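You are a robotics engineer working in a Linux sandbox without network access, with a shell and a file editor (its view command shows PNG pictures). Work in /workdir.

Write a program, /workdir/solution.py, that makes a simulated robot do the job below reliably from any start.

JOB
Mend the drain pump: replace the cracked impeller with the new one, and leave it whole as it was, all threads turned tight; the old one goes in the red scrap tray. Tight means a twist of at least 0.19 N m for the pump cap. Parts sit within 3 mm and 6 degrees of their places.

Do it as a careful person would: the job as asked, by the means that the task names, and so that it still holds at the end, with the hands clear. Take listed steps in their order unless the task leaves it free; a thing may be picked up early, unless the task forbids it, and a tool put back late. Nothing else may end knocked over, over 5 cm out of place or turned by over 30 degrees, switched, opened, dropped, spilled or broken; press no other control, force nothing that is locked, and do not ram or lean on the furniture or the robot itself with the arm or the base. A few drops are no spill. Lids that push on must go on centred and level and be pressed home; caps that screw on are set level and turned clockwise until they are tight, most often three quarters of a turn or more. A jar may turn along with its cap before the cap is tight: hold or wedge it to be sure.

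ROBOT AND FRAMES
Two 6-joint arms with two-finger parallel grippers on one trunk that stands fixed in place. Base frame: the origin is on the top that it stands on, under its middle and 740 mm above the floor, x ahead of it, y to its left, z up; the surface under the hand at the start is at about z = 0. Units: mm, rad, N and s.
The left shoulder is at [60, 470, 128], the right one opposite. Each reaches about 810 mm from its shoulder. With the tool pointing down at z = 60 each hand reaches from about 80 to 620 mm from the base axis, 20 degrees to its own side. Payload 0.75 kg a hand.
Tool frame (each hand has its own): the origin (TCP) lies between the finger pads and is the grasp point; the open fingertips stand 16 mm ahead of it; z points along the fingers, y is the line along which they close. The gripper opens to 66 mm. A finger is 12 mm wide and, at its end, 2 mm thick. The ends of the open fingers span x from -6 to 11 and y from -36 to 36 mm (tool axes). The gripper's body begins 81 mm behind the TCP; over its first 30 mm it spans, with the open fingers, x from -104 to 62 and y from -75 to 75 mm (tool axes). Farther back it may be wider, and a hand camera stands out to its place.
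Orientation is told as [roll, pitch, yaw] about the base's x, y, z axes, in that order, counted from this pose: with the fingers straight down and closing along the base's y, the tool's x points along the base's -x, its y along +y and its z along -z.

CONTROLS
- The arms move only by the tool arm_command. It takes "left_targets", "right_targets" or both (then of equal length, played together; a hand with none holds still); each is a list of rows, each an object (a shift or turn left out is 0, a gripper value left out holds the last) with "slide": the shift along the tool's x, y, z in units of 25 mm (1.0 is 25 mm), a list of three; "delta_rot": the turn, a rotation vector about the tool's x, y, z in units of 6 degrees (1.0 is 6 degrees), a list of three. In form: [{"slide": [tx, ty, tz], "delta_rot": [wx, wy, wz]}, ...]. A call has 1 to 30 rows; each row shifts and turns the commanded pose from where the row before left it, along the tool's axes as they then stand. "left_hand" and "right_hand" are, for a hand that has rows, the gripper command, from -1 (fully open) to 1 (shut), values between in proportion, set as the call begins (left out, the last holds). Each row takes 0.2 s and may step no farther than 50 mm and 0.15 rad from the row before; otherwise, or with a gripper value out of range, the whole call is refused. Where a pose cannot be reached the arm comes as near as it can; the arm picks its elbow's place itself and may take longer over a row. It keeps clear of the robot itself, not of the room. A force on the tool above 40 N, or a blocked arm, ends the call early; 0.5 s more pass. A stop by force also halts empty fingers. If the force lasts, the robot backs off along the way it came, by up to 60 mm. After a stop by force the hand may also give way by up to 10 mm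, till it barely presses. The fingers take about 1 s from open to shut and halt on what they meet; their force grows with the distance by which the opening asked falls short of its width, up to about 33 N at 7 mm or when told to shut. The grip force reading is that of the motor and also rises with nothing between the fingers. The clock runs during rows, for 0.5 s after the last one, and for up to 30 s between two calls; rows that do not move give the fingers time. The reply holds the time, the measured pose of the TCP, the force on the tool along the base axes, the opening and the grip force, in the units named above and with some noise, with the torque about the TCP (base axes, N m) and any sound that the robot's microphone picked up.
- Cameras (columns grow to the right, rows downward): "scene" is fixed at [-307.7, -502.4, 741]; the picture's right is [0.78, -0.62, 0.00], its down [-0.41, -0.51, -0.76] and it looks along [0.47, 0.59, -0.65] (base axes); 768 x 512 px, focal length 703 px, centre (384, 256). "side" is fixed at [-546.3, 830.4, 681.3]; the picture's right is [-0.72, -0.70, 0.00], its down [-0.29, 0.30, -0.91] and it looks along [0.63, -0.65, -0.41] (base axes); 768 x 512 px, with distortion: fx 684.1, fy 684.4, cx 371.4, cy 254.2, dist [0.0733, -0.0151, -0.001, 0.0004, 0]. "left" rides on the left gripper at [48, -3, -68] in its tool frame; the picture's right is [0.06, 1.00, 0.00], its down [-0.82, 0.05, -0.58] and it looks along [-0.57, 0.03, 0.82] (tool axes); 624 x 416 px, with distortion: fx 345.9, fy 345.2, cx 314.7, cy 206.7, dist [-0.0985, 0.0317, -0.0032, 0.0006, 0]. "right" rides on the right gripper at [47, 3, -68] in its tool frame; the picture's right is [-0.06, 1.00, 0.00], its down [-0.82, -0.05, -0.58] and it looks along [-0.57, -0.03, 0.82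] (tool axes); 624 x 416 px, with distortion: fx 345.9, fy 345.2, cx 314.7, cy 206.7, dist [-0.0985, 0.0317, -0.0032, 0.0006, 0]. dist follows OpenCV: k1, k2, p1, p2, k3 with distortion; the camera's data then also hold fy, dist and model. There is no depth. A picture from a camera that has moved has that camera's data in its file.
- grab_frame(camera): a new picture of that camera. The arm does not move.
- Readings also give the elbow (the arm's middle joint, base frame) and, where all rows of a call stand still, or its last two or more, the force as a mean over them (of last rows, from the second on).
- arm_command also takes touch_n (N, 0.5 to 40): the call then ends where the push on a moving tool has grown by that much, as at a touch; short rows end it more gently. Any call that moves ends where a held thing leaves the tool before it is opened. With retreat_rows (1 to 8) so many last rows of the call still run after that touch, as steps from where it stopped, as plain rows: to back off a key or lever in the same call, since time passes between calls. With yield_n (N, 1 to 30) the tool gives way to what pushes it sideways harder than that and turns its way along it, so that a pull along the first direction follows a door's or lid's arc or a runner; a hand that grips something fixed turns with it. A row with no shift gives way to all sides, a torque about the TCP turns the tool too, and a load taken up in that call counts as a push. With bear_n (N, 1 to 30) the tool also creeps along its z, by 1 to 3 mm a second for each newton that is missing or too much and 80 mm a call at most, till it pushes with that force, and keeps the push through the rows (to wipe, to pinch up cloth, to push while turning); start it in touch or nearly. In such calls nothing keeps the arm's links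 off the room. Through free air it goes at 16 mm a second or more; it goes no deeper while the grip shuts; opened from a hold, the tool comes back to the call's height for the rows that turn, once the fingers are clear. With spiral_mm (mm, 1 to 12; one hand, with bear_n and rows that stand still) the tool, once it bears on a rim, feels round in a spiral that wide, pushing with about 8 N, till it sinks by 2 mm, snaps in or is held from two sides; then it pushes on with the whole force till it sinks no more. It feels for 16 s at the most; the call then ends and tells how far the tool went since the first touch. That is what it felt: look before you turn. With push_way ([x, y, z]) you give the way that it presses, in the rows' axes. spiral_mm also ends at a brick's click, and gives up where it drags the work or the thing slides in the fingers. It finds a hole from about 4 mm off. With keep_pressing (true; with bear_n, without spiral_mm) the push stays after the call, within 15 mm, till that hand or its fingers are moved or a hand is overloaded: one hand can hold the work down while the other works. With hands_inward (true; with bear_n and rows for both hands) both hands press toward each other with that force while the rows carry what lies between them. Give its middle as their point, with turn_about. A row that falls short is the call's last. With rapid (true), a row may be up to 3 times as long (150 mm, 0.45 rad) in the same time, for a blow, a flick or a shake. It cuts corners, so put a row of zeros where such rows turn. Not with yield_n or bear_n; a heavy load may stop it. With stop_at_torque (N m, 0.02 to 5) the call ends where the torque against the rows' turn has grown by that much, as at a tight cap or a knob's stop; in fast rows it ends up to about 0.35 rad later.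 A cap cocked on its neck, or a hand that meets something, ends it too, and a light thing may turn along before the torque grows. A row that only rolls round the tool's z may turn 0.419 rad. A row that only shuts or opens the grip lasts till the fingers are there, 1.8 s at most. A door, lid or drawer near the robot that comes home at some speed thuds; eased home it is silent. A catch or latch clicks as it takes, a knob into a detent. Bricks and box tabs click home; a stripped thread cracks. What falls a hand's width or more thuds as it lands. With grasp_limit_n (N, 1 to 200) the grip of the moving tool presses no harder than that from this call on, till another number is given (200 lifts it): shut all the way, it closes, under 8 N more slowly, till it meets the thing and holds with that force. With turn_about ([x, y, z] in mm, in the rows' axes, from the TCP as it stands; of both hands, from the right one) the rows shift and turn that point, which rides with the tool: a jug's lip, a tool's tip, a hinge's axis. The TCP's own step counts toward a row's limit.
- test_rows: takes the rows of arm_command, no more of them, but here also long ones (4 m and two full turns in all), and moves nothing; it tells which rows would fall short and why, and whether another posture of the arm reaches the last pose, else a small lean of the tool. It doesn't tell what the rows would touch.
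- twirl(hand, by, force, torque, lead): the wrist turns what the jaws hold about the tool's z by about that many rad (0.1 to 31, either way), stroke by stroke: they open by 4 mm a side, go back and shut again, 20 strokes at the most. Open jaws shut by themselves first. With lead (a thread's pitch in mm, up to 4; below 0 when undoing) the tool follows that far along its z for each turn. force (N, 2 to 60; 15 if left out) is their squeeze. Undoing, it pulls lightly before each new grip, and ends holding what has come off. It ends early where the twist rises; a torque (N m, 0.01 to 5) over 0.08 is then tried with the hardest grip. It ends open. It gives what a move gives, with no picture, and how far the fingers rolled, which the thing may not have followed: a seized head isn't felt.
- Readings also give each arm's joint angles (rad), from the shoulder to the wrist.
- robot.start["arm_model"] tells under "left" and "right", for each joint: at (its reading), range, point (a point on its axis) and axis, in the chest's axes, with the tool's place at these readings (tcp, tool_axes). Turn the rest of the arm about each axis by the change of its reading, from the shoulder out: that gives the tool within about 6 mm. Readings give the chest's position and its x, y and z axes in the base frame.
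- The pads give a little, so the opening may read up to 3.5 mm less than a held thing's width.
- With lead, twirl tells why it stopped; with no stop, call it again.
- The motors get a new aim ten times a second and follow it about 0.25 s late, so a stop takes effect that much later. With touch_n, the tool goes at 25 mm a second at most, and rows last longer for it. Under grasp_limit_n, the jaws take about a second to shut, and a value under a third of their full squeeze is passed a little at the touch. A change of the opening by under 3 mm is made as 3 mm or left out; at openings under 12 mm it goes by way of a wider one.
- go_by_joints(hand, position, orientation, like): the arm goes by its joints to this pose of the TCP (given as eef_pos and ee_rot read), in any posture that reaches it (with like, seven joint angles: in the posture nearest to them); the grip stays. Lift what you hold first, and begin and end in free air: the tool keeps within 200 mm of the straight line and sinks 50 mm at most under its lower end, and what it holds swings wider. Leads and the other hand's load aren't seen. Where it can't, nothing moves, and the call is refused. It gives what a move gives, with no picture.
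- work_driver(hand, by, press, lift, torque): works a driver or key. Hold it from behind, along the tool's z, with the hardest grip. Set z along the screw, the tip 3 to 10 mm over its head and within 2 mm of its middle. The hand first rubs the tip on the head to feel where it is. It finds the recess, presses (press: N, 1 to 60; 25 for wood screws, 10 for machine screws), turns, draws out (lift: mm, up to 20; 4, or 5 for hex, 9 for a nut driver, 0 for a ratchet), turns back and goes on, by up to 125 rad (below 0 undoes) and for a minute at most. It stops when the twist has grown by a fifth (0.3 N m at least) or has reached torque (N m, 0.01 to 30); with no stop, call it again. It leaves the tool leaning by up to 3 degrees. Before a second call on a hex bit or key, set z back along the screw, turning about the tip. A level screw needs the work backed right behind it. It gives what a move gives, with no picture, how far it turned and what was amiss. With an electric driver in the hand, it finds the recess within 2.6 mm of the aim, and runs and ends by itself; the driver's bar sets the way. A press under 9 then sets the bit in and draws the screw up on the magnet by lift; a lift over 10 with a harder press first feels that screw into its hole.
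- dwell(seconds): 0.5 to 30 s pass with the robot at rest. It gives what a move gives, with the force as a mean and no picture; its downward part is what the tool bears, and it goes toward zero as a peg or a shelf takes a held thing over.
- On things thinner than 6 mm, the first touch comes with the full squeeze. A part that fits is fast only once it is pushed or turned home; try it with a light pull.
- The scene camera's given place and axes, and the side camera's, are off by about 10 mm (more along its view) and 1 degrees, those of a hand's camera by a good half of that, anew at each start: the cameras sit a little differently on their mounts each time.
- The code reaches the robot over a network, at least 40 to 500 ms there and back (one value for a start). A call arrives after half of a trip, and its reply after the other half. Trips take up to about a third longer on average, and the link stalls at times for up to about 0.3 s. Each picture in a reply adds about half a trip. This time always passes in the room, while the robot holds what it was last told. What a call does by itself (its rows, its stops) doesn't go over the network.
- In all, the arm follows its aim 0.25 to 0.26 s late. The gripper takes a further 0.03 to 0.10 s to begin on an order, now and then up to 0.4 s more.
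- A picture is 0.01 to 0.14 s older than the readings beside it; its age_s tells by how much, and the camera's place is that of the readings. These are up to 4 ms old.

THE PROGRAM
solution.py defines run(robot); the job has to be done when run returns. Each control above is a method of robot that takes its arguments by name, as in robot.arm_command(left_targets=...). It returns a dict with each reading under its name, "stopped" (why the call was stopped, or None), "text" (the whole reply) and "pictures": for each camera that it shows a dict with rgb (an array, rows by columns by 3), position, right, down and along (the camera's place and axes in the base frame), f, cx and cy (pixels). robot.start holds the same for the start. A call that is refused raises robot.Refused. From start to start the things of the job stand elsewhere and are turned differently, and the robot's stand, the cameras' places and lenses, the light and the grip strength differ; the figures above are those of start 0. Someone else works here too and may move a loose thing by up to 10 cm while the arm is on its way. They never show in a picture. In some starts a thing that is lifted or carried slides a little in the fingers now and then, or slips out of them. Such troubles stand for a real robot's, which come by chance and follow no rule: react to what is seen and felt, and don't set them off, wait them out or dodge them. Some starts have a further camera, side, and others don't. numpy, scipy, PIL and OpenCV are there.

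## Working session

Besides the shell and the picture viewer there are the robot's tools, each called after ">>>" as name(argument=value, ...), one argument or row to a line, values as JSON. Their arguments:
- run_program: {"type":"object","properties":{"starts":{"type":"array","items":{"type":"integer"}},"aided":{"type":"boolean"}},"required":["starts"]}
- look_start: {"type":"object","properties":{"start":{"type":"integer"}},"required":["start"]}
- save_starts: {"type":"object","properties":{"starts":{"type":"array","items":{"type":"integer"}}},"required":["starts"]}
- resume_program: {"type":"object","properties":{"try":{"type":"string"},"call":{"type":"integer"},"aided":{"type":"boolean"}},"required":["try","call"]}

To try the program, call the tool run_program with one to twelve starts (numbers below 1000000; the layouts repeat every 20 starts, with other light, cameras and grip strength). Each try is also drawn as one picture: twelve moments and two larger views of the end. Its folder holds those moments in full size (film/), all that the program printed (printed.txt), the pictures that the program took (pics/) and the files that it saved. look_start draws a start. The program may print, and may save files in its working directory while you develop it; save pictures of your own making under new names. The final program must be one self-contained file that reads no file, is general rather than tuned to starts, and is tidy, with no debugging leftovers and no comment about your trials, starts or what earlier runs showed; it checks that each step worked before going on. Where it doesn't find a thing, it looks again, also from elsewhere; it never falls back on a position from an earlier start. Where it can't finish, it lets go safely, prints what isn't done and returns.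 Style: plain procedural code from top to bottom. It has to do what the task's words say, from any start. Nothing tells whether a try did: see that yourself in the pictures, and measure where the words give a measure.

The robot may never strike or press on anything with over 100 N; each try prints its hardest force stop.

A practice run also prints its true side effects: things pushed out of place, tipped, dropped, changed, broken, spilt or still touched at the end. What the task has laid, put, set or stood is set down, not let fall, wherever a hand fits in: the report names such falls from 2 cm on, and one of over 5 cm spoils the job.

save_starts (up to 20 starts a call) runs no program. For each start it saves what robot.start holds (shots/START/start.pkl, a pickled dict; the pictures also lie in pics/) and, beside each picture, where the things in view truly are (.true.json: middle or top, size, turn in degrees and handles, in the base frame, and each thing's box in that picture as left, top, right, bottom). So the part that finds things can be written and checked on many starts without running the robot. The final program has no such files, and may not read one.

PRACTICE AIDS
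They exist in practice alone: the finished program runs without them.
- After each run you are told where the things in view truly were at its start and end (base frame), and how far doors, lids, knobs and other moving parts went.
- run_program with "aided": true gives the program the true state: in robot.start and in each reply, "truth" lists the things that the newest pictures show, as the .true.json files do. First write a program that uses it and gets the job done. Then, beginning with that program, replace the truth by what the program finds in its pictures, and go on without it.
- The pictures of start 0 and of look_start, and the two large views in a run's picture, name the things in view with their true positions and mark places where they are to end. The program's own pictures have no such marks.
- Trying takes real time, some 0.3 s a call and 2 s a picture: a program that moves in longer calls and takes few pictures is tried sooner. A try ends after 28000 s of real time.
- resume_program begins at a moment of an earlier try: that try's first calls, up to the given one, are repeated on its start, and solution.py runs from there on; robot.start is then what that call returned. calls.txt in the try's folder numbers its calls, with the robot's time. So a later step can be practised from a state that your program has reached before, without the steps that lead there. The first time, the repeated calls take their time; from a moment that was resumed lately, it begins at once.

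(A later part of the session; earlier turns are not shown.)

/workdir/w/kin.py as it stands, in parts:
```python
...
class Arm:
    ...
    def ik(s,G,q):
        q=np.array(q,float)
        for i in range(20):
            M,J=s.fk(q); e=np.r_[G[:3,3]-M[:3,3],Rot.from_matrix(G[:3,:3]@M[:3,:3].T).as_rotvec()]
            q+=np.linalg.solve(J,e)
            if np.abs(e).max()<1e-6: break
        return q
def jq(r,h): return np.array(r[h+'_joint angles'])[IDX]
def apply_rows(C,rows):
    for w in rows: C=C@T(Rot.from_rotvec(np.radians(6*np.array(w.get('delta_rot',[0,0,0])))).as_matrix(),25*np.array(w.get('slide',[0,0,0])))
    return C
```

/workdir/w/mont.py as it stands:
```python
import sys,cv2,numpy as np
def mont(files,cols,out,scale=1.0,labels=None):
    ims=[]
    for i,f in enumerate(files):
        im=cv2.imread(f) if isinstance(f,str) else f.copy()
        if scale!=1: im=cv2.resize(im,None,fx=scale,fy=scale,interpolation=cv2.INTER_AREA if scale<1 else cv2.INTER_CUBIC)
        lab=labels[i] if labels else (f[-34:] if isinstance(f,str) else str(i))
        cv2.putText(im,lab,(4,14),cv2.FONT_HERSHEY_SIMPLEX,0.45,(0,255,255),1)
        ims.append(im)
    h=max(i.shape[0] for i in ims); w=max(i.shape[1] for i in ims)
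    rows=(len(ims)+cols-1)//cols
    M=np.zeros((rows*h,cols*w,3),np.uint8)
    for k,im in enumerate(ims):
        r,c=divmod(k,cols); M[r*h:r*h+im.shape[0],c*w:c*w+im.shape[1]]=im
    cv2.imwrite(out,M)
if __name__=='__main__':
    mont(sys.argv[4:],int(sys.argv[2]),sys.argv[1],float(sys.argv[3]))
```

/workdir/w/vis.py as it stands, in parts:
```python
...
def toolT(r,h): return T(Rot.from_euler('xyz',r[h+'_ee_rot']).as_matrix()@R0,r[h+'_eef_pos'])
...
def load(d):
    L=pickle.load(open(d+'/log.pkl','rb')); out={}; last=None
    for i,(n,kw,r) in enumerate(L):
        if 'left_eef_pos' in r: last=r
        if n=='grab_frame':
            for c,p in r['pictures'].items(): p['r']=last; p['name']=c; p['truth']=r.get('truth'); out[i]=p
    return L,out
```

```bash
cd /workdir; cat > w/a4.py <<'E'
import sys; sys.path.insert(0,'w')
from kin import *
L=pickle.load(open('runs/012_start1/log.pkl','rb'))
st=L[0][2]
np.set_printoptions(precision=1, suppress=True, linewidth=220, formatter={'float':lambda x:'%6.1f'%x})
for h in ('left',):
    A=Arm(st,h); C=toolT(st,h); q=A.ik(C,jq(st,h)); qc=q.copy()
    for i,(n,kw,r) in enumerate(L):
        if n!='arm_command' or h+'_targets' not in kw: continue
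        rows=kw[h+'_targets']; qs=[]
        for w in rows:
            C=apply_rows(C,[w]); qc=A.ik(C,qc); qs.append(qc.copy())
        q1=A.ik(toolT(r,h),jq(r,h))
        lead=qs[-2] if len(qs)>1 else qs[-1]
        if i<80: print('%3d'%i,'%2d'%len(rows),'moved',(q1-q)*1000,'| lead-q0',(lead-q)*1000,'| lead-q',(lead-q1)*1000,'| fin-q',(qs[-1]-q1)*1000)
        q=q1
E
python3 w/a4.py
```

```text
  2 14 moved [ 174.1   49.1   73.0   -2.0 -122.7 -887.9] | lead-q0 [ 173.7   54.1   82.0    2.0 -130.8 -891.7] | lead-q [  -0.4    5.1    9.0    4.0   -8.1   -3.7] | fin-q [  -2.4   -9.9   -2.0    2.0   -2.1    0.3]
  4  1 moved [   0.0   -1.5    1.2   -3.0   -1.7    3.0] | lead-q0 [  -2.4   -9.9   -2.0    2.0   -2.1    0.3] | lead-q [  -2.4   -8.4   -3.2    5.0   -0.4   -2.7] | fin-q [  -2.4   -8.4   -3.2    5.0   -0.4   -2.7]
  6  1 moved [  -0.3   -0.1   -0.5    3.0    4.6    0.7] | lead-q0 [  -2.4   -8.4   -3.2    5.0   -0.4   -2.7] | lead-q [  -2.1   -8.3   -2.7    1.9   -5.0   -3.4] | fin-q [  -2.1   -8.3   -2.7    1.9   -5.0   -3.4]
  8  1 moved [   0.2   -0.4   -0.5   -3.0   -1.2   -0.9] | lead-q0 [  -2.1   -8.3   -2.7    1.9   -5.0   -3.4] | lead-q [  -2.3   -7.9   -2.2    5.0   -3.9   -2.5] | fin-q [  -2.3   -7.9   -2.2    5.0   -3.9   -2.5]
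 10  9 moved [  -2.6   68.2   49.4    1.9 -131.6   -2.2] | lead-q0 [  -6.0   77.8   53.7    8.9 -139.4   -6.4] | lead-q [  -3.4    9.6    4.3    7.0   -7.8   -4.2] | fin-q [  -1.6   -4.7   -6.4    4.8   -1.7   -0.2]
 11  4 moved [   0.3    3.4   -9.5    1.0   -5.9    1.2] | lead-q0 [   0.3   13.5  -20.4    8.7   -7.9   -4.4] | lead-q [   0.0   10.1  -10.9    7.7   -2.0   -5.6] | fin-q [  -1.7   -4.6   -0.2    5.4    4.1   -1.6]
 12  4 moved [   0.1    4.3    5.4    2.0   12.2   -0.2] | lead-q0 [  -1.5   10.6   10.7    8.8   14.0   -6.7] | lead-q [  -1.6    6.2    5.2    6.7    1.8   -6.5] | fin-q [  -1.7   -8.3   -2.7    4.3   -3.9   -2.4]
 13  4 moved [  -1.1   -5.8    3.1   -0.0  -13.3   -2.1] | lead-q0 [  -1.8  -25.8    5.5    4.3  -10.1   -7.5] | lead-q [  -0.6  -20.1    2.4    4.4    3.2   -5.4] | fin-q [  -0.6   -5.7   -5.6    4.3    5.9   -1.2]
 14  4 moved [   0.3    0.7   -8.8   -0.0   14.1    0.3] | lead-q0 [   1.2    8.6  -15.4    4.3   10.1    3.5] | lead-q [   0.8    7.9   -6.6    4.3   -3.9    3.1] | fin-q [  -0.9   -5.4    1.0    4.3   -5.0   -1.0]
 16  7 moved [  -0.2 -142.0  208.2    0.0  -67.2   -0.2] | lead-q0 [   1.0 -155.2  211.3    4.4  -72.2   -1.2] | lead-q [   1.3  -13.2    3.2    4.4   -5.0   -1.0] | fin-q [  -0.5    0.5   -2.7    4.4   -4.0   -0.9]
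 17  4 moved [   2.7    6.4    0.5   -2.0   -3.9    3.0] | lead-q0 [   1.9   17.2   -9.1    4.4   -6.7    3.4] | lead-q [  -0.8   10.7   -9.6    6.4   -2.8    0.4] | fin-q [  -2.8   -1.4   -4.3    6.4   -1.1   -4.0]
 18  4 moved [  -2.5    0.6   -6.2    4.1    2.6   -3.1] | lead-q0 [  -5.2   -1.4  -11.5    8.8    0.7   -9.3] | lead-q [  -2.7   -2.0   -5.3    4.8   -1.9   -6.1] | fin-q [  -0.9   -2.0    0.5    2.4   -3.6   -2.2]
 19  4 moved [   0.0    0.7    1.3   -2.0   -2.1   -0.7] | lead-q0 [   1.0  -14.1    8.8   -0.9   -5.8    2.0] | lead-q [   1.0  -14.8    7.4    1.1   -3.7    2.6] | fin-q [  -0.5   -2.7    1.9    3.4   -2.4   -1.1]
 20  4 moved [   1.7   -1.5    8.2   -0.0   -5.7    1.7] | lead-q0 [   1.4  -16.1    9.7    3.4   -3.8    3.7] | lead-q [  -0.3  -14.6    1.5    3.4    1.9    2.0] | fin-q [  -2.0   -2.2   -4.7    3.4    3.2   -2.0]
 22  8 moved [   1.0  137.8 -212.4   -2.0   77.6    0.2] | lead-q0 [  -2.2  147.6 -215.4    3.4   69.9   -1.9] | lead-q [  -3.2    9.8   -3.0    5.4   -7.7   -2.1] | fin-q [  -3.2   -2.6    2.5    5.4   -8.8   -2.1]
 23  4 moved [  -2.7   -0.6   10.6    2.0  -13.0   -0.9] | lead-q0 [  -4.9  -15.3   10.3    7.7  -12.5   -6.1] | lead-q [  -2.1  -14.7   -0.4    5.7    0.5   -5.2] | fin-q [  -0.5   -2.4   -4.3    3.4    1.6   -1.2]
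 24  4 moved [  -0.1    0.4   -6.7   -0.0    8.3   -1.1] | lead-q0 [   1.3   -2.4   -9.3    3.4    3.7    3.0] | lead-q [   1.4   -2.9   -2.6    3.4   -4.6    4.1] | fin-q [  -0.1   -2.9    0.0    3.4   -5.6    0.2]
 25  4 moved [  -0.1   -1.0    1.2    0.0   -2.2   -0.1] | lead-q0 [   1.8  -15.1    3.4    3.4   -7.7    5.2] | lead-q [   1.8  -14.2    2.2    3.4   -5.5    5.3] | fin-q [   0.3   -1.9   -0.0    3.4   -4.4    1.1]
 26  4 moved [  -0.1    5.4   -0.5    2.0    0.1   -1.3] | lead-q0 [   2.3   10.8    2.7    3.4   -5.9    6.4] | lead-q [   2.4    5.5    3.1    1.4   -6.0    7.7] | fin-q [   0.7   -6.8    0.9    1.4   -4.9    3.3]
 28  5 moved [ -42.2    1.4   -2.8   -1.1   -1.5  -40.1] | lead-q0 [ -44.8  -19.5   -2.7   -0.6   -6.1  -43.5] | lead-q [  -2.6  -20.9    0.1    0.5   -4.6   -3.4] | fin-q [  -0.8  -10.0    2.5    2.8   -3.2    1.2]
 29  4 moved [  -0.9   -4.6    2.3   -0.8   -2.8   -1.8] | lead-q0 [  -3.0  -25.3    5.8   -0.1   -1.8   -4.3] | lead-q [  -2.1  -20.7    3.5    0.7    0.9   -2.5] | fin-q [  -0.3   -8.6    1.2    3.2   -0.3    2.3]
 30  4 moved [  -0.4   -0.3    0.8   -0.1    2.5    7.6] | lead-q0 [  -0.2   -8.6   -1.0    3.2    2.5    7.6] | lead-q [   0.2   -8.3   -1.9    3.3   -0.0   -0.0] | fin-q [   0.2   -8.3    0.2    3.3   -1.7   -4.8]
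 32  6 moved [  45.6   -1.7   -2.1   -1.0    5.8   39.7] | lead-q0 [  46.2  -22.1    4.5    2.9   -2.3   38.4] | lead-q [   0.6  -20.4    6.6    3.8   -8.1   -1.3] | fin-q [  -1.3   -8.3    4.3    3.9   -8.1   -4.4]
 33  4 moved [  -0.9   -0.5    0.0   -1.0    0.4   -0.9] | lead-q0 [  -3.3    4.1    8.5    6.3   -9.9   -8.6] | lead-q [  -2.4    4.5    8.4    7.4  -10.3   -7.7] | fin-q [  -0.7   -7.5    5.7    4.9   -8.5   -4.9]
 34  4 moved [   0.8    0.8    0.8    1.0   -1.6    0.7] | lead-q0 [  -0.7    5.5   10.3    8.7  -13.3   -9.1] | lead-q [  -1.5    4.7    9.5    7.7  -11.7   -9.7] | fin-q [  -1.5   -7.7    6.5    4.8   -9.2   -6.5]
 35  4 moved [  -1.0   -0.1   -0.2    4.0   -1.7   -2.4] | lead-q0 [  -3.2   -7.6   11.1    8.3  -14.2  -11.3] | lead-q [  -2.2   -7.5   11.3    4.3  -12.4   -8.9] | fin-q [  -0.5   -7.5    8.0    1.3   -9.6   -5.3]
 36  4 moved [  -0.3   -0.6    2.0   -1.0   -3.3   -0.2] | lead-q0 [  -0.4   -7.5   13.0   -3.1  -14.2   -5.2] | lead-q [  -0.1   -6.9   11.0   -2.1  -10.8   -5.0] | fin-q [  -0.1   -6.9    7.6    0.7   -7.7   -5.0]
 38  7 moved [   1.4   -5.5 -113.8   -4.0  126.3    0.6] | lead-q0 [  -0.2   -1.6 -118.5   -3.6  125.5   -4.8] | lead-q [  -1.7    4.0   -4.7    0.4   -0.8   -5.5] | fin-q [  -1.7   -8.4   -1.0    3.7   -3.9   -5.5]
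 39  4 moved [  -0.1   -1.3   -5.1    2.0    4.4   -0.0] | lead-q0 [  -3.4    4.3  -12.7    7.7    2.6   -9.1] | lead-q [  -3.3    5.6   -7.6    5.7   -1.8   -9.1] | fin-q [  -1.6   -6.8   -1.4    2.7   -5.8   -5.5]
 40  4 moved [  -2.2    1.4   -4.1   -1.0    1.7   -1.2] | lead-q0 [  -3.6    7.2  -11.6    2.7   -1.6   -9.2] | lead-q [  -1.5    5.8   -7.6    3.7   -3.3   -8.0] | fin-q [   0.2   -6.8   -0.8    3.8   -7.4   -4.5]
 41  4 moved [   1.1   -0.1   -3.8   -1.0   -3.1    1.0] | lead-q0 [   2.4    6.1   -8.3    6.7  -12.1   -0.3] | lead-q [   1.4    6.3   -4.5    7.7   -9.0   -1.4] | fin-q [  -0.4   -6.4    2.4    4.8   -5.3   -4.9]
 42  4 moved [  -0.6    0.3    4.8    4.0   -0.2    0.5] | lead-q0 [   1.6    6.8   10.7    8.8   -0.7   -5.0] | lead-q [   2.1    6.5    5.8    4.8   -0.5   -5.5] | fin-q [   0.3   -6.3   -0.3    1.7   -4.2   -5.6]
 44  7 moved [   1.5   -0.0  123.6   -4.0 -127.5   -4.3] | lead-q0 [   0.9   13.2  127.7   -2.4 -137.1   -9.1] | lead-q [  -0.6   13.2    4.1    1.6   -9.6   -4.8] | fin-q [  -0.7    0.5   -1.5    4.7   -5.8   -1.3]
 45  4 moved [  -0.9   13.3   -5.3    2.0   -2.1    0.9] | lead-q0 [  -2.4   19.0   -8.2    8.3  -10.4    3.4] | lead-q [  -1.5    5.6   -2.9    6.3   -8.3    2.5] | fin-q [   0.2   -7.6    3.0    3.7   -4.4   -0.3]
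 46  4 moved [   0.0   -9.9    5.7    0.0    2.2    5.0] | lead-q0 [   0.2  -26.4   10.4    3.7    0.1    4.4] | lead-q [   0.2  -16.5    4.8    3.7   -2.1   -0.6] | fin-q [   0.3   -4.0    0.1    3.7   -6.0   -3.9]
 47  4 moved [  -0.3    0.1    0.5   -0.0   -2.6   -0.3] | lead-q0 [   0.3    9.1   -5.0    3.7  -10.4   -8.2] | lead-q [   0.6    9.0   -5.5    3.7   -7.8   -7.9] | fin-q [   0.5   -2.5   -1.2    3.7   -4.2   -4.8]
 49 13 moved [  -0.2 -281.5  460.8    0.0 -184.3   -8.3] | lead-q0 [  -0.2 -294.7  466.2    3.9 -189.0  -10.9] | lead-q [   0.0  -13.3    5.4    3.9   -4.7   -2.6] | fin-q [   0.1   -1.1    0.7    3.8   -1.2    1.0]
 50  4 moved [   1.4   -0.9    4.7   -0.0    3.3    9.4] | lead-q0 [   1.9   11.9    5.5    3.8    4.6    7.3] | lead-q [   0.5   12.8    0.9    3.8    1.3   -2.1] | fin-q [  -1.3    1.0   -3.7    3.9   -1.7   -5.0]
 51  4 moved [  -0.2    6.5   -3.4    1.0    3.9   -2.4] | lead-q0 [  -3.2   15.3  -10.8    3.8    2.6   -8.7] | lead-q [  -3.1    8.7   -7.4    2.8   -1.2   -6.2] | fin-q [  -1.4   -3.7   -3.1    2.8   -4.6   -4.1]
 52  4 moved [  -1.2   -6.0   -0.0   -1.0   -5.0   -0.9] | lead-q0 [  -3.5  -19.1   -7.9    0.3   -8.9   -6.7] | lead-q [  -2.3  -13.0   -7.9    1.4   -4.0   -5.8] | fin-q [  -0.5   -1.0   -3.6    3.9   -0.8   -3.6]
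 54 17 moved [ 122.4  415.6 -710.7   -0.5  295.1 1321.4] | lead-q0 [ 125.2  420.7 -707.2    6.1  291.7 1323.6] | lead-q [   2.8    5.1    3.5    6.6   -3.5    2.2] | fin-q [   1.1   -6.3    8.2    4.0   -6.0   -0.0]
 55  4 moved [   0.3    0.3   13.9   -0.0   -5.9    0.3] | lead-q0 [   3.5  -19.7   20.9    7.4  -10.2    3.5] | lead-q [   3.2  -20.0    7.0    7.4   -4.3    3.2] | fin-q [   1.3   -9.8    3.6    4.6   -3.0    0.6]
 56  4 moved [   3.0   -1.1    4.1    0.5   -4.9    2.0] | lead-q0 [   3.8  -24.7    7.3    8.1   -4.4    4.2] | lead-q [   0.8  -23.7    3.2    7.6    0.5    2.2] | fin-q [  -1.2  -12.2   -0.2    4.7    1.9   -0.6]
 57  4 moved [  -2.5   -5.0   -3.6    2.2    8.1    2.5] | lead-q0 [  -4.0  -27.3   -5.1    8.1    4.3   -3.6] | lead-q [  -1.5  -22.3   -1.5    5.9   -3.8   -6.1] | fin-q [   0.5  -10.4    1.4    2.9   -4.7   -3.3]
 58  4 moved [   1.4   -0.7    0.7   -3.9   -1.0   -2.6] | lead-q0 [   2.6    2.4    1.2   -0.8   -6.8   -8.1] | lead-q [   1.2    3.0    0.5    3.1   -5.7   -5.5] | fin-q [  -0.7   -8.8    0.6    6.0   -4.8   -2.1]
 60 27 moved [-249.0   -2.5   -3.3    7.7    2.7 -2651.0] | lead-q0 [-249.9    6.4   -2.7    8.3   -3.9 -2652.9] | lead-q [  -0.9    8.9    0.6    0.6   -6.6   -1.9] | fin-q [   0.7   -3.5    3.7    0.6   -7.9    1.5]
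 61  4 moved [  -0.3    6.5   -0.5    0.7   -3.1    7.6] | lead-q0 [   3.0   13.3    7.1   -1.8  -10.2    7.1] | lead-q [   3.4    6.8    7.6   -2.5   -7.1   -0.6] | fin-q [   1.8   -6.1    5.0   -0.2   -6.2   -3.6]
 62  4 moved [   1.9   -1.2    1.6   -9.5   -1.1   -4.1] | lead-q0 [   4.3  -20.4    9.6   -6.7   -7.8   -7.6] | lead-q [   2.4  -19.2    8.0    2.8   -6.8   -3.4] | fin-q [   0.8   -6.5    4.6    6.0   -5.5   -1.1]
 63  4 moved [   0.0    0.4   -0.7    5.3    1.0    0.0] | lead-q0 [   2.6  -19.9    8.5   10.1   -6.9    1.5] | lead-q [   2.6  -20.3    9.2    4.8   -7.9    1.5] | fin-q [   0.9   -7.4    5.7    1.7   -6.6   -0.7]
 64  4 moved [  -0.3    0.7   -1.1    0.5    2.4   -0.3] | lead-q0 [   2.8  -21.3   10.1   -2.4   -8.4    2.1] | lead-q [   3.0  -22.0   11.2   -2.9  -10.8    2.4] | fin-q [   1.3   -9.0    7.6   -0.6   -9.4    0.1]
 66  7 moved [ 125.4  111.3 -155.3   -8.9   41.2 -177.9] | lead-q0 [ 127.2  117.9 -154.3   -6.5   35.2 -178.0] | lead-q [   1.8    6.7    1.1    2.4   -6.0   -0.1] | fin-q [  -0.0   -6.5    4.9    5.5   -7.6    2.3]
 67  4 moved [  -1.2    7.8  -11.3    5.1    4.2    2.0] | lead-q0 [  -2.3    9.3   -0.8   10.5   -9.2    5.4] | lead-q [  -1.1    1.6   10.5    5.4  -13.5    3.4] | fin-q [   0.6  -12.5   14.9    2.9  -12.1    1.4]
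 68  4 moved [   0.5   -8.4   13.2   -4.1   -5.4    6.3] | lead-q0 [  -1.3  -30.4   23.7    2.9  -15.6    3.6] | lead-q [  -1.8  -21.9   10.5    6.9  -10.2   -2.7] | fin-q [   0.1   -8.4    7.2    6.9   -8.2   -4.8]
 69  4 moved [  -0.1    1.5   -2.3    1.8   -1.4   -0.0] | lead-q0 [  -2.0    6.5    2.6    9.4   -6.1   -8.6] | lead-q [  -1.9    5.0    4.9    7.6   -4.7   -8.6] | fin-q [  -0.1   -7.6    7.2    5.1   -6.7   -7.1]
 71 11 moved [  -0.3    5.3    1.3    2.3    3.6  775.8] | lead-q0 [  -0.3    7.0    3.4    9.1   -3.0  778.1] | lead-q [   0.0    1.7    2.1    6.8   -6.6    2.3] | fin-q [  -0.0  -11.4    4.8    4.1   -8.9   -0.3]
 72  4 moved [   0.1   -9.9    3.2    2.0   -6.2    4.1] | lead-q0 [  -2.1  -27.0    0.8    4.3  -11.6    4.1] | lead-q [  -2.1  -17.2   -2.4    2.3   -5.3   -0.0] | fin-q [  -0.1   -4.3    0.2    2.3   -3.1   -3.0]
 73  4 moved [  -0.3    2.0  -11.1   -2.0   11.4   -0.4] | lead-q0 [  -2.2   11.0   -6.9   -0.5    0.5   -6.3] | lead-q [  -1.9    9.0    4.1    1.4  -10.9   -5.9] | fin-q [   0.0   -1.8    7.8    4.2  -12.3   -3.0]
 74  4 moved [  -0.2    0.3    7.1    0.0   -7.4   -0.2] | lead-q0 [   0.1   13.6   13.1    7.0  -15.2   -6.3] | lead-q [   0.3   13.3    5.9    7.0   -7.7   -6.1] | fin-q [   0.3    1.1    3.1    4.3   -6.9   -3.0]
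 75  4 moved [   0.1    7.6    0.0    1.7   -3.5    0.2] | lead-q0 [   0.3   17.3   -1.2    4.4   -5.4   -6.2] | lead-q [   0.2    9.8   -1.3    2.6   -1.9   -6.4] | fin-q [   0.2   -2.8    1.6    2.7   -3.1   -3.4]
 77 11 moved [   0.4    0.1    1.2   -2.8   -0.3  780.3] | lead-q0 [  -0.1  -18.0   -2.2    3.3   -0.3  784.4] | lead-q [  -0.5  -18.1   -3.4    6.1   -0.0    4.1] | fin-q [  -0.4   -5.8   -0.7    6.1   -1.4    1.0]
 78  4 moved [  -2.4   -5.7   -0.9    3.9    4.3    2.7] | lead-q0 [  -2.4  -21.5   -5.7    8.9    1.9    7.2] | lead-q [   0.0  -15.8   -4.8    5.0   -2.4    4.5] | fin-q [   2.1   -2.4   -1.7    2.2   -4.3    0.5]
 79  4 moved [   0.7    5.8   -8.3   -1.9    4.6   -0.4] | lead-q0 [   4.7   12.7   -7.4   -1.3   -1.8    5.5] | lead-q [   4.0    6.9    0.9    0.5   -6.4    5.9] | fin-q [   2.1   -6.2    4.9    3.1   -8.6    1.8]
```

```bash
cd /workdir; cat > w/a5.py <<'E'
import sys; sys.path.insert(0,'w')
from kin import *
L=pickle.load(open('runs/012_start1/log.pkl','rb'))
np.set_printoptions(precision=4, suppress=True, linewidth=220)
for i,(n,kw,r) in enumerate(L[:30]):
    if 'left_eef_pos' in r: print(i,r['t'],r['left_eef_pos'],r['left_ee_rot'],r['left_joint angles'],'|',r['right_eef_pos'],r['right_ee_rot'],r['right_joint angles'])
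    else:
        p=list(r['pictures'].values())[0]; print('    pic',p['position'],p['right'],p['along'],p.get('age_s'))
print(L[3][2]['text']); print(L[3][2]['pictures']['left'].keys())
print(open('runs/012_start1/pics/004_left.json').read())
E
python3 w/a5.py
```

```text
0 0.0 [321.9, 144.3, 248.0] [0.012, 0.009, -0.006] [0.894, 0.222, 0.0, 1.216, 0.0, 1.721, 0.887] | [329.7, -125.7, 269.0] [-0.012, 0.01, 0.003] [0.906, 0.316, 0.0, 1.005, 0.002, 1.836, 0.902]
1 3.4 [321.9, 144.3, 248.0] [0.014, 0.011, -0.005] [0.894, 0.222, 0.0, 1.215, 0.0, 1.721, 0.887] | [247.0, -331.5, 259.4] [0.007, 0.0, 0.604] [0.632, -0.412, 0.0, 1.873, 0.007, 1.681, 0.028]
2 6.8 [269.7, 89.7, 205.1] [0.002, 0.014, -1.068] [1.068, 0.269, 0.0, 1.292, -0.002, 1.597, -0.002] | [247.5, -331.3, 259.7] [0.007, 0.0, 0.602] [0.63, -0.41, 0.0, 1.871, 0.007, 1.681, 0.028]
    pic [245.1 128.8 274.1] [0.8463 0.5327 0.0027] [ 0.3031 -0.4773 -0.8247] 0.027
4 8.0 [270.2, 90.0, 205.4] [0.005, 0.012, -1.065] [1.068, 0.269, 0.0, 1.292, -0.005, 1.597, 0.003] | [247.6, -331.3, 260.2] [0.007, 0.0, 0.602] [0.63, -0.41, 0.0, 1.871, 0.007, 1.681, 0.028]
    pic [245.4 128.6 274.1] [0.8435 0.5373 0.0055] [ 0.3078 -0.475  -0.8244] 0.052
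6 9.0 [269.4, 90.5, 205.6] [0.002, 0.016, -1.064] [1.068, 0.267, 0.0, 1.29, -0.002, 1.6, 0.003] | [247.6, -331.2, 260.3] [0.007, -0.002, 0.602] [0.63, -0.41, 0.0, 1.871, 0.007, 1.681, 0.028]
    pic [244.9 129.  274.6] [0.8435 0.5371 0.003 ] [ 0.3044 -0.4736 -0.8264] 0.055
8 10.5 [270.0, 90.5, 205.9] [0.005, 0.014, -1.065] [1.068, 0.267, 0.0, 1.29, -0.005, 1.599, 0.003] | [247.7, -331.2, 260.4] [0.007, -0.002, 0.602] [0.63, -0.41, 0.0, 1.869, 0.007, 1.681, 0.028]
    pic [245.2 129.  274.6] [0.8436 0.537  0.0056] [ 0.3069 -0.4736 -0.8256] 0.033
10 12.9 [280.1, 73.8, 160.7] [0.003, 0.0, -1.065] [1.065, 0.335, 0.0, 1.339, -0.003, 1.468, 0.0] | [247.9, -331.1, 260.6] [0.007, -0.002, 0.602] [0.63, -0.41, 0.0, 1.869, 0.007, 1.681, 0.028]
11 14.3 [281.5, 70.6, 162.0] [0.002, -0.012, -1.064] [1.065, 0.339, 0.0, 1.33, -0.002, 1.461, 0.0] | [248.0, -331.1, 260.7] [0.007, -0.002, 0.602] [0.63, -0.41, 0.0, 1.869, 0.007, 1.681, 0.028]
12 15.7 [279.4, 73.5, 158.4] [0.0, 0.01, -1.064] [1.065, 0.344, 0.0, 1.335, 0.0, 1.473, 0.0] | [248.0, -331.1, 260.7] [0.007, -0.002, 0.602] [0.63, -0.41, 0.0, 1.869, 0.007, 1.681, 0.028]
13 17.0 [280.7, 72.2, 160.1] [0.0, -0.006, -1.065] [1.065, 0.339, 0.0, 1.339, 0.0, 1.461, 0.0] | [248.2, -330.9, 260.7] [0.007, -0.004, 0.602] [0.63, -0.408, 0.0, 1.868, 0.007, 1.681, 0.028]
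14 18.4 [280.2, 72.8, 162.4] [0.0, 0.0, -1.065] [1.065, 0.337, 0.0, 1.332, 0.0, 1.475, 0.0] | [248.3, -330.9, 260.7] [0.007, -0.004, 0.602] [0.63, -0.408, 0.0, 1.868, 0.007, 1.681, 0.028]
    pic [255.  112.5 230.3] [0.8438 0.5366 0.0002] [ 0.3092 -0.4859 -0.8175] 0.027
16 20.4 [260.3, 108.9, 162.1] [0.0, -0.001, -1.065] [1.065, 0.195, 0.0, 1.541, 0.0, 1.405, -0.002] | [248.3, -330.9, 260.8] [0.007, -0.004, 0.602] [0.63, -0.408, 0.0, 1.868, 0.007, 1.681, 0.028]
17 21.8 [260.1, 107.8, 159.3] [0.002, 0.002, -1.065] [1.066, 0.202, 0.0, 1.538, -0.002, 1.403, 0.0] | [248.4, -330.9, 260.8] [0.007, -0.004, 0.602] [0.63, -0.408, 0.0, 1.868, 0.007, 1.681, 0.028]
18 23.1 [260.8, 107.0, 160.9] [-0.002, -0.001, -1.065] [1.065, 0.202, 0.0, 1.532, 0.002, 1.405, -0.002] | [248.4, -330.9, 260.8] [0.007, -0.004, 0.602] [0.628, -0.408, 0.0, 1.868, 0.007, 1.681, 0.028]
19 24.5 [261.2, 107.1, 160.2] [0.0, -0.001, -1.066] [1.065, 0.202, 0.0, 1.536, 0.0, 1.401, -0.002] | [248.5, -330.9, 260.9] [0.007, -0.004, 0.602] [0.628, -0.408, 0.0, 1.868, 0.007, 1.681, 0.028]
20 25.9 [260.1, 107.6, 158.4] [0.0, 0.0, -1.066] [1.066, 0.202, 0.0, 1.543, 0.0, 1.396, 0.0] | [248.5, -330.9, 260.9] [0.007, -0.004, 0.602] [0.628, -0.408, 0.0, 1.868, 0.007, 1.681, 0.028]
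    pic [235.3 147.3 226.2] [0.8447 0.5353 0.0007] [ 0.3095 -0.4872 -0.8166] 0.033
22 28.1 [279.4, 72.5, 161.6] [0.002, 0.003, -1.067] [1.066, 0.34, 0.0, 1.33, -0.002, 1.477, 0.0] | [248.6, -330.9, 260.9] [0.007, -0.004, 0.602] [0.628, -0.408, 0.0, 1.868, 0.007, 1.681, 0.028]
23 29.5 [280.2, 72.8, 158.7] [0.0, 0.0, -1.065] [1.065, 0.34, 0.0, 1.339, 0.0, 1.464, -0.002] | [248.6, -330.9, 260.9] [0.007, -0.004, 0.602] [0.628, -0.408, 0.0, 1.868, 0.007, 1.681, 0.028]
24 30.9 [280.2, 72.9, 160.5] [0.0, 0.002, -1.066] [1.065, 0.34, 0.0, 1.333, 0.0, 1.47, -0.002] | [248.6, -330.9, 260.9] [0.007, -0.004, 0.602] [0.628, -0.408, 0.0, 1.868, 0.007, 1.681, 0.028]
25 32.2 [280.3, 72.8, 160.6] [0.0, 0.0, -1.066] [1.065, 0.34, 0.0, 1.333, 0.0, 1.47, -0.002] | [248.6, -330.9, 260.9] [0.007, -0.004, 0.602] [0.628, -0.408, 0.0, 1.868, 0.007, 1.681, 0.028]
26 33.6 [280.1, 72.4, 158.3] [-0.002, 0.005, -1.067] [1.065, 0.346, 0.0, 1.333, 0.002, 1.47, -0.003] | [248.7, -330.9, 260.9] [0.007, -0.004, 0.602] [0.628, -0.408, 0.0, 1.868, 0.007, 1.681, 0.028]
    pic [255.4 111.4 226.7] [ 0.8453  0.5343 -0.0012] [ 0.3044 -0.4834 -0.8208] 0.052
28 35.2 [297.4, 81.3, 158.5] [-0.001, 0.002, -1.065] [1.021, 0.346, 0.0, 1.332, 0.002, 1.466, -0.045] | [248.7, -330.9, 260.9] [0.007, -0.004, 0.602] [0.628, -0.408, 0.0, 1.866, 0.007, 1.681, 0.028]
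29 36.5 [297.8, 81.7, 159.9] [0.0, -0.003, -1.066] [1.021, 0.34, 0.0, 1.335, 0.0, 1.464, -0.045] | [248.7, -330.9, 260.9] [0.007, -0.004, 0.602] [0.628, -0.408, 0.0, 1.866, 0.007, 1.681, 0.028]
taken
dict_keys(['position', 'right', 'down', 'along', 'f', 'cx', 'cy', 'fy', 'dist', 'model', 'age_s', 'rgb'])
{"position": [245.1, 128.8, 274.1], "right": [0.8463, 0.5327, 0.0027], "down": [0.4382, -0.6988, 0.5654], "along": [0.3031, -0.4773, -0.8247], "f": 345.9, "cx": 314.7, "cy": 206.7, "fy": 345.2, "dist": [-0.0985, 0.0317, -0.0032, 0.0006, 0], "model": "radial", "age_s": 0.027}
```

```bash
cd /workdir; P=runs/012_start1/pics; python3 w/mont.py w/m1.png 3 1.0 $P/004_left.png $P/008_left.png $P/018_left.png $P/063_left.png $P/071_left.png $P/085_left.png $P/114_left.png $P/119_left.png $P/190_right.png
```

```text
(no output)
```

View /workdir/w/m1.png

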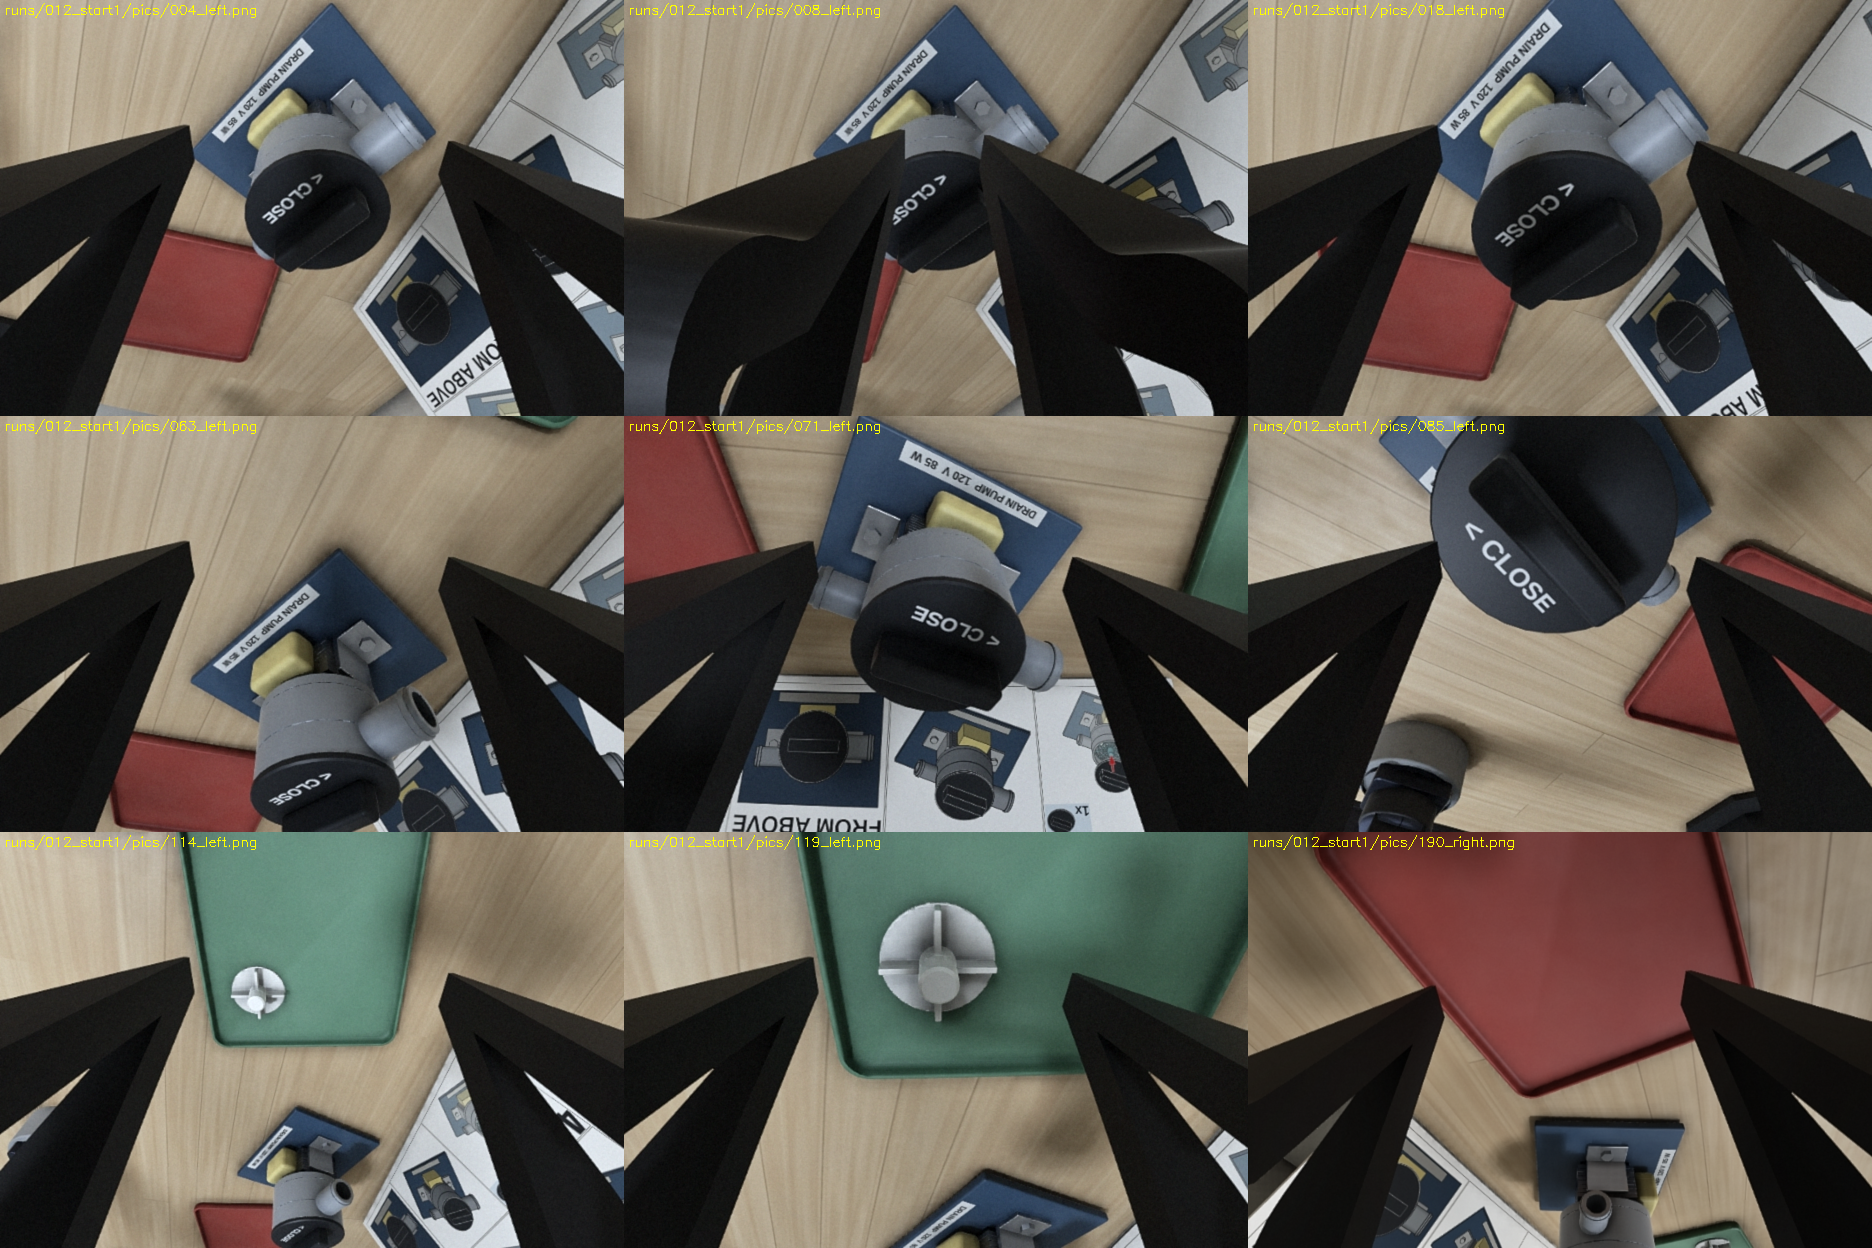

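```bash
cd /workdir; ls shots/0 shots/0/pics; python3 w/mont.py w/m1.png 5 0.6 $(for i in $(seq 0 19); do echo shots/$i/pics/000_left.png; done); python3 w/mont.py w/m2.png 5 0.5 $(for i in $(seq 0 19); do echo shots/$i/pics/000_scene.png; done)
```

```text
shots/0:
pics
start.pkl

shots/0/pics:
000_left.json
000_left.png
000_left.true.json
000_right.json
000_right.png
000_right.true.json
000_scene.json
000_scene.png
000_scene.true.json
000_side.json
000_side.png
000_side.true.json
```

View /workdir/w/m1.png

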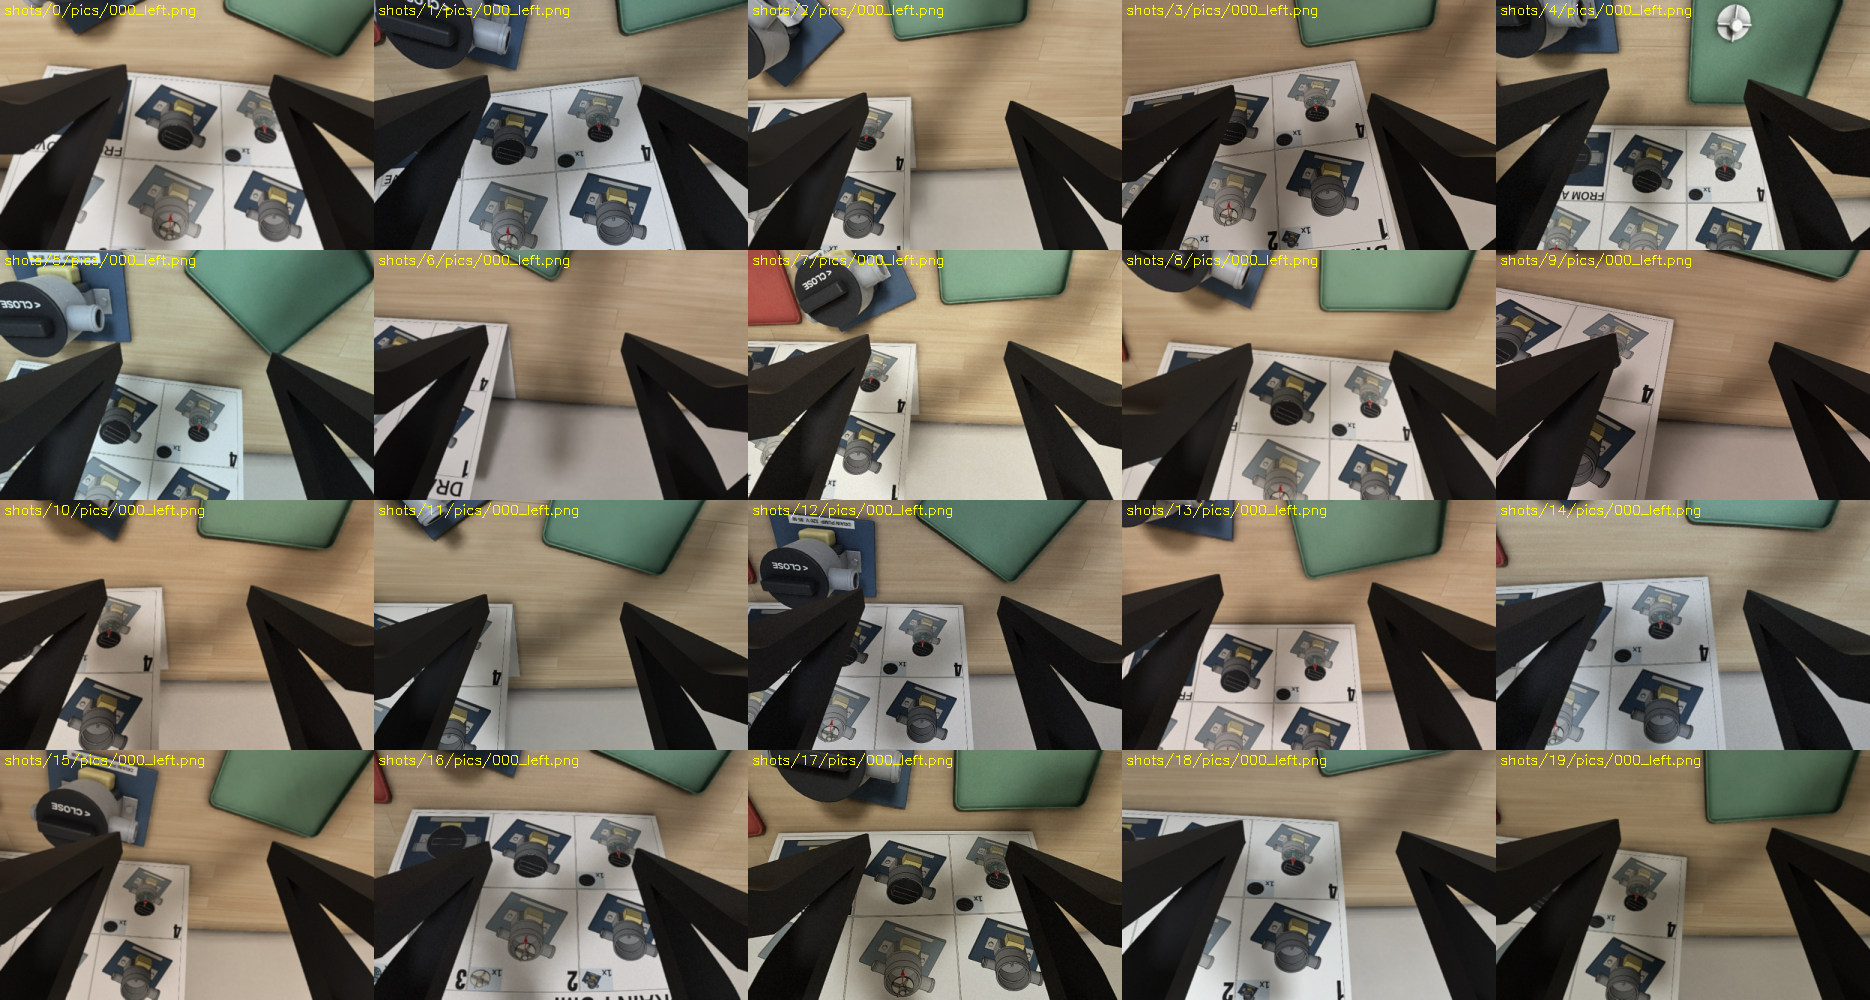

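View /workdir/w/m2.png

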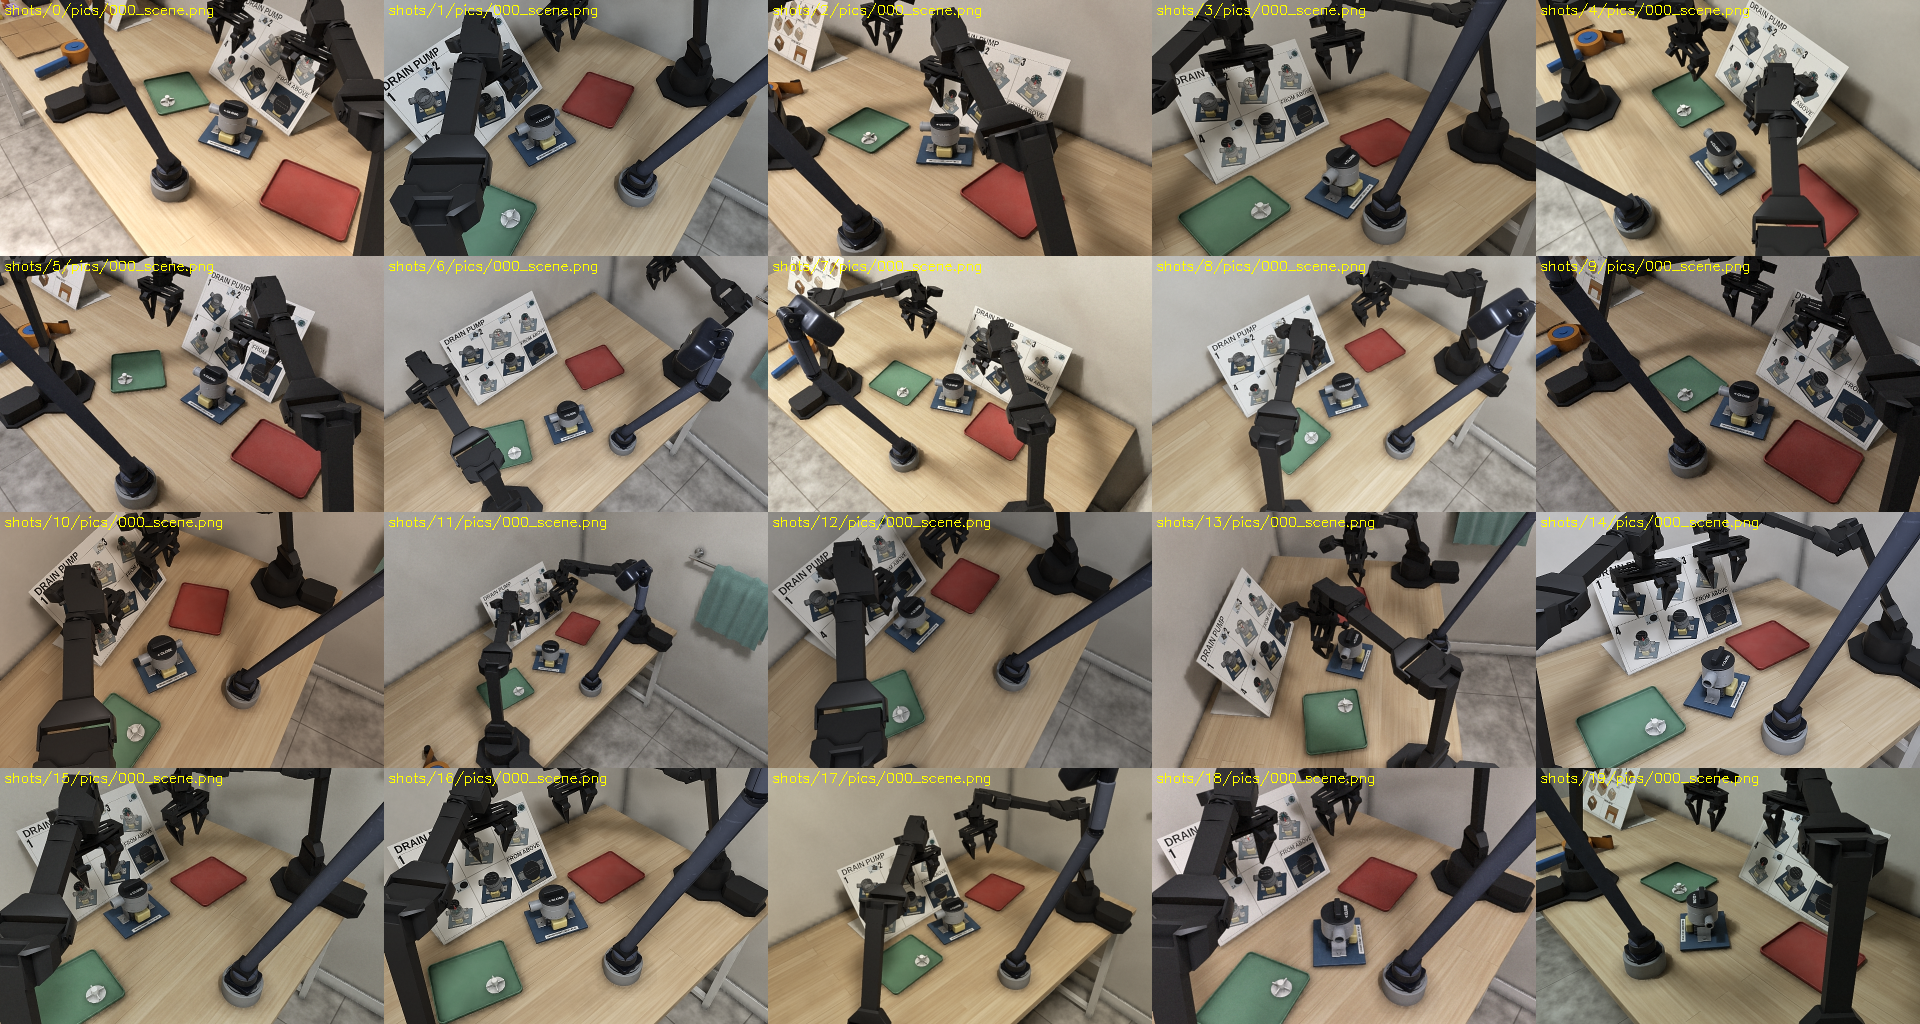

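```bash
cd /workdir; cat > w/a6.py <<'E'
import sys; sys.path.insert(0,'w')
from kin import *
from mont import mont
L,pics=load('runs/012_start1')
st=L[0][2]
for o in st['truth']: print(o)
p=pics[14]; im=p['rgb']
cv2.imwrite('w/m1.png',cv2.resize((255*(im[:330,130:500,::-1]/255)**0.6).astype(np.uint8),None,fx=4,fy=4,interpolation=cv2.INTER_CUBIC))
E
python3 w/a6.py; ls runs/011_start0/pics runs/010_start0/pics runs/009_start0/pics | grep png | tr '\n' ' '
```

```text
{'name': 'drain pump', 'centre': [309.0, 20.0, 54.0], 'size': [160.0, 130.0, 108.0], 'yaw': -109.0, 'tilt': 0, 'foot_top_z': [0.0, 108.0]}
{'name': 'new impeller', 'centre': [209.0, 259.0, 17.0], 'size': [48.0, 48.0, 26.0], 'yaw': -77.0, 'tilt': 0, 'foot_top_z': [4.0, 30.0]}
{'name': 'pump cap', 'centre': [309.0, 20.0, 115.0], 'size': [84.0, 84.0, 34.0], 'yaw': -109.0, 'tilt': 0, 'foot_top_z': [98.0, 132.0], 'handles': [[309.0, 20.0, 123.0]]}
{'name': 'pump scrap', 'top': [269.0, -226.0, 4.0], 'size': [204.0, 174.0], 'yaw': -80.0}
{'name': 'pump leaflet', 'centre': [530.0, 65.0, 133.0], 'size': [420.0, 193.0, 265.0], 'yaw': -85.0, 'tilt': 0, 'foot_top_z': [0.0, 265.0]}
{'name': 'red scrap tray', 'centre': [269.0, -226.0, 6.0], 'size': [210.0, 180.0, 12.0], 'yaw': -80.0, 'tilt': 0, 'foot_top_z': [0.0, 12.0]}
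{'name': 'green spares tray', 'centre': [240.0, 312.0, 6.0], 'size': [210.0, 180.0, 12.0], 'yaw': -77.0, 'tilt': 0, 'foot_top_z': [0.0, 12.0]}
218_side.png 220_side.png 225_left.png 228_left.png 231_left.png 233_left.png 238_left.png 240_left.png 241_scene.png 242_scene.png 246_left.png 249_left.png 251_left.png 253_left.png 255_left.png 256_side.png 261_left.png 264_left.png 267_left.png 269_left.png 274_left.png 279_left.png 280_scene.png 282_scene.png 285_left.png 287_left.png 288_side.png 290_left.png 299_left.png 302_left.png 304_left.png 305_side.png 308_left.png 313_left.png 316_left.png 319_left.png 322_left.png 324_left.png 326_left.png Traceback (most recent call last):
  File "/workdir/w/a6.py", line 7, in <module>
    p=pics[14]; im=p['rgb']
      ~~~~^^^^
KeyError: 14
```

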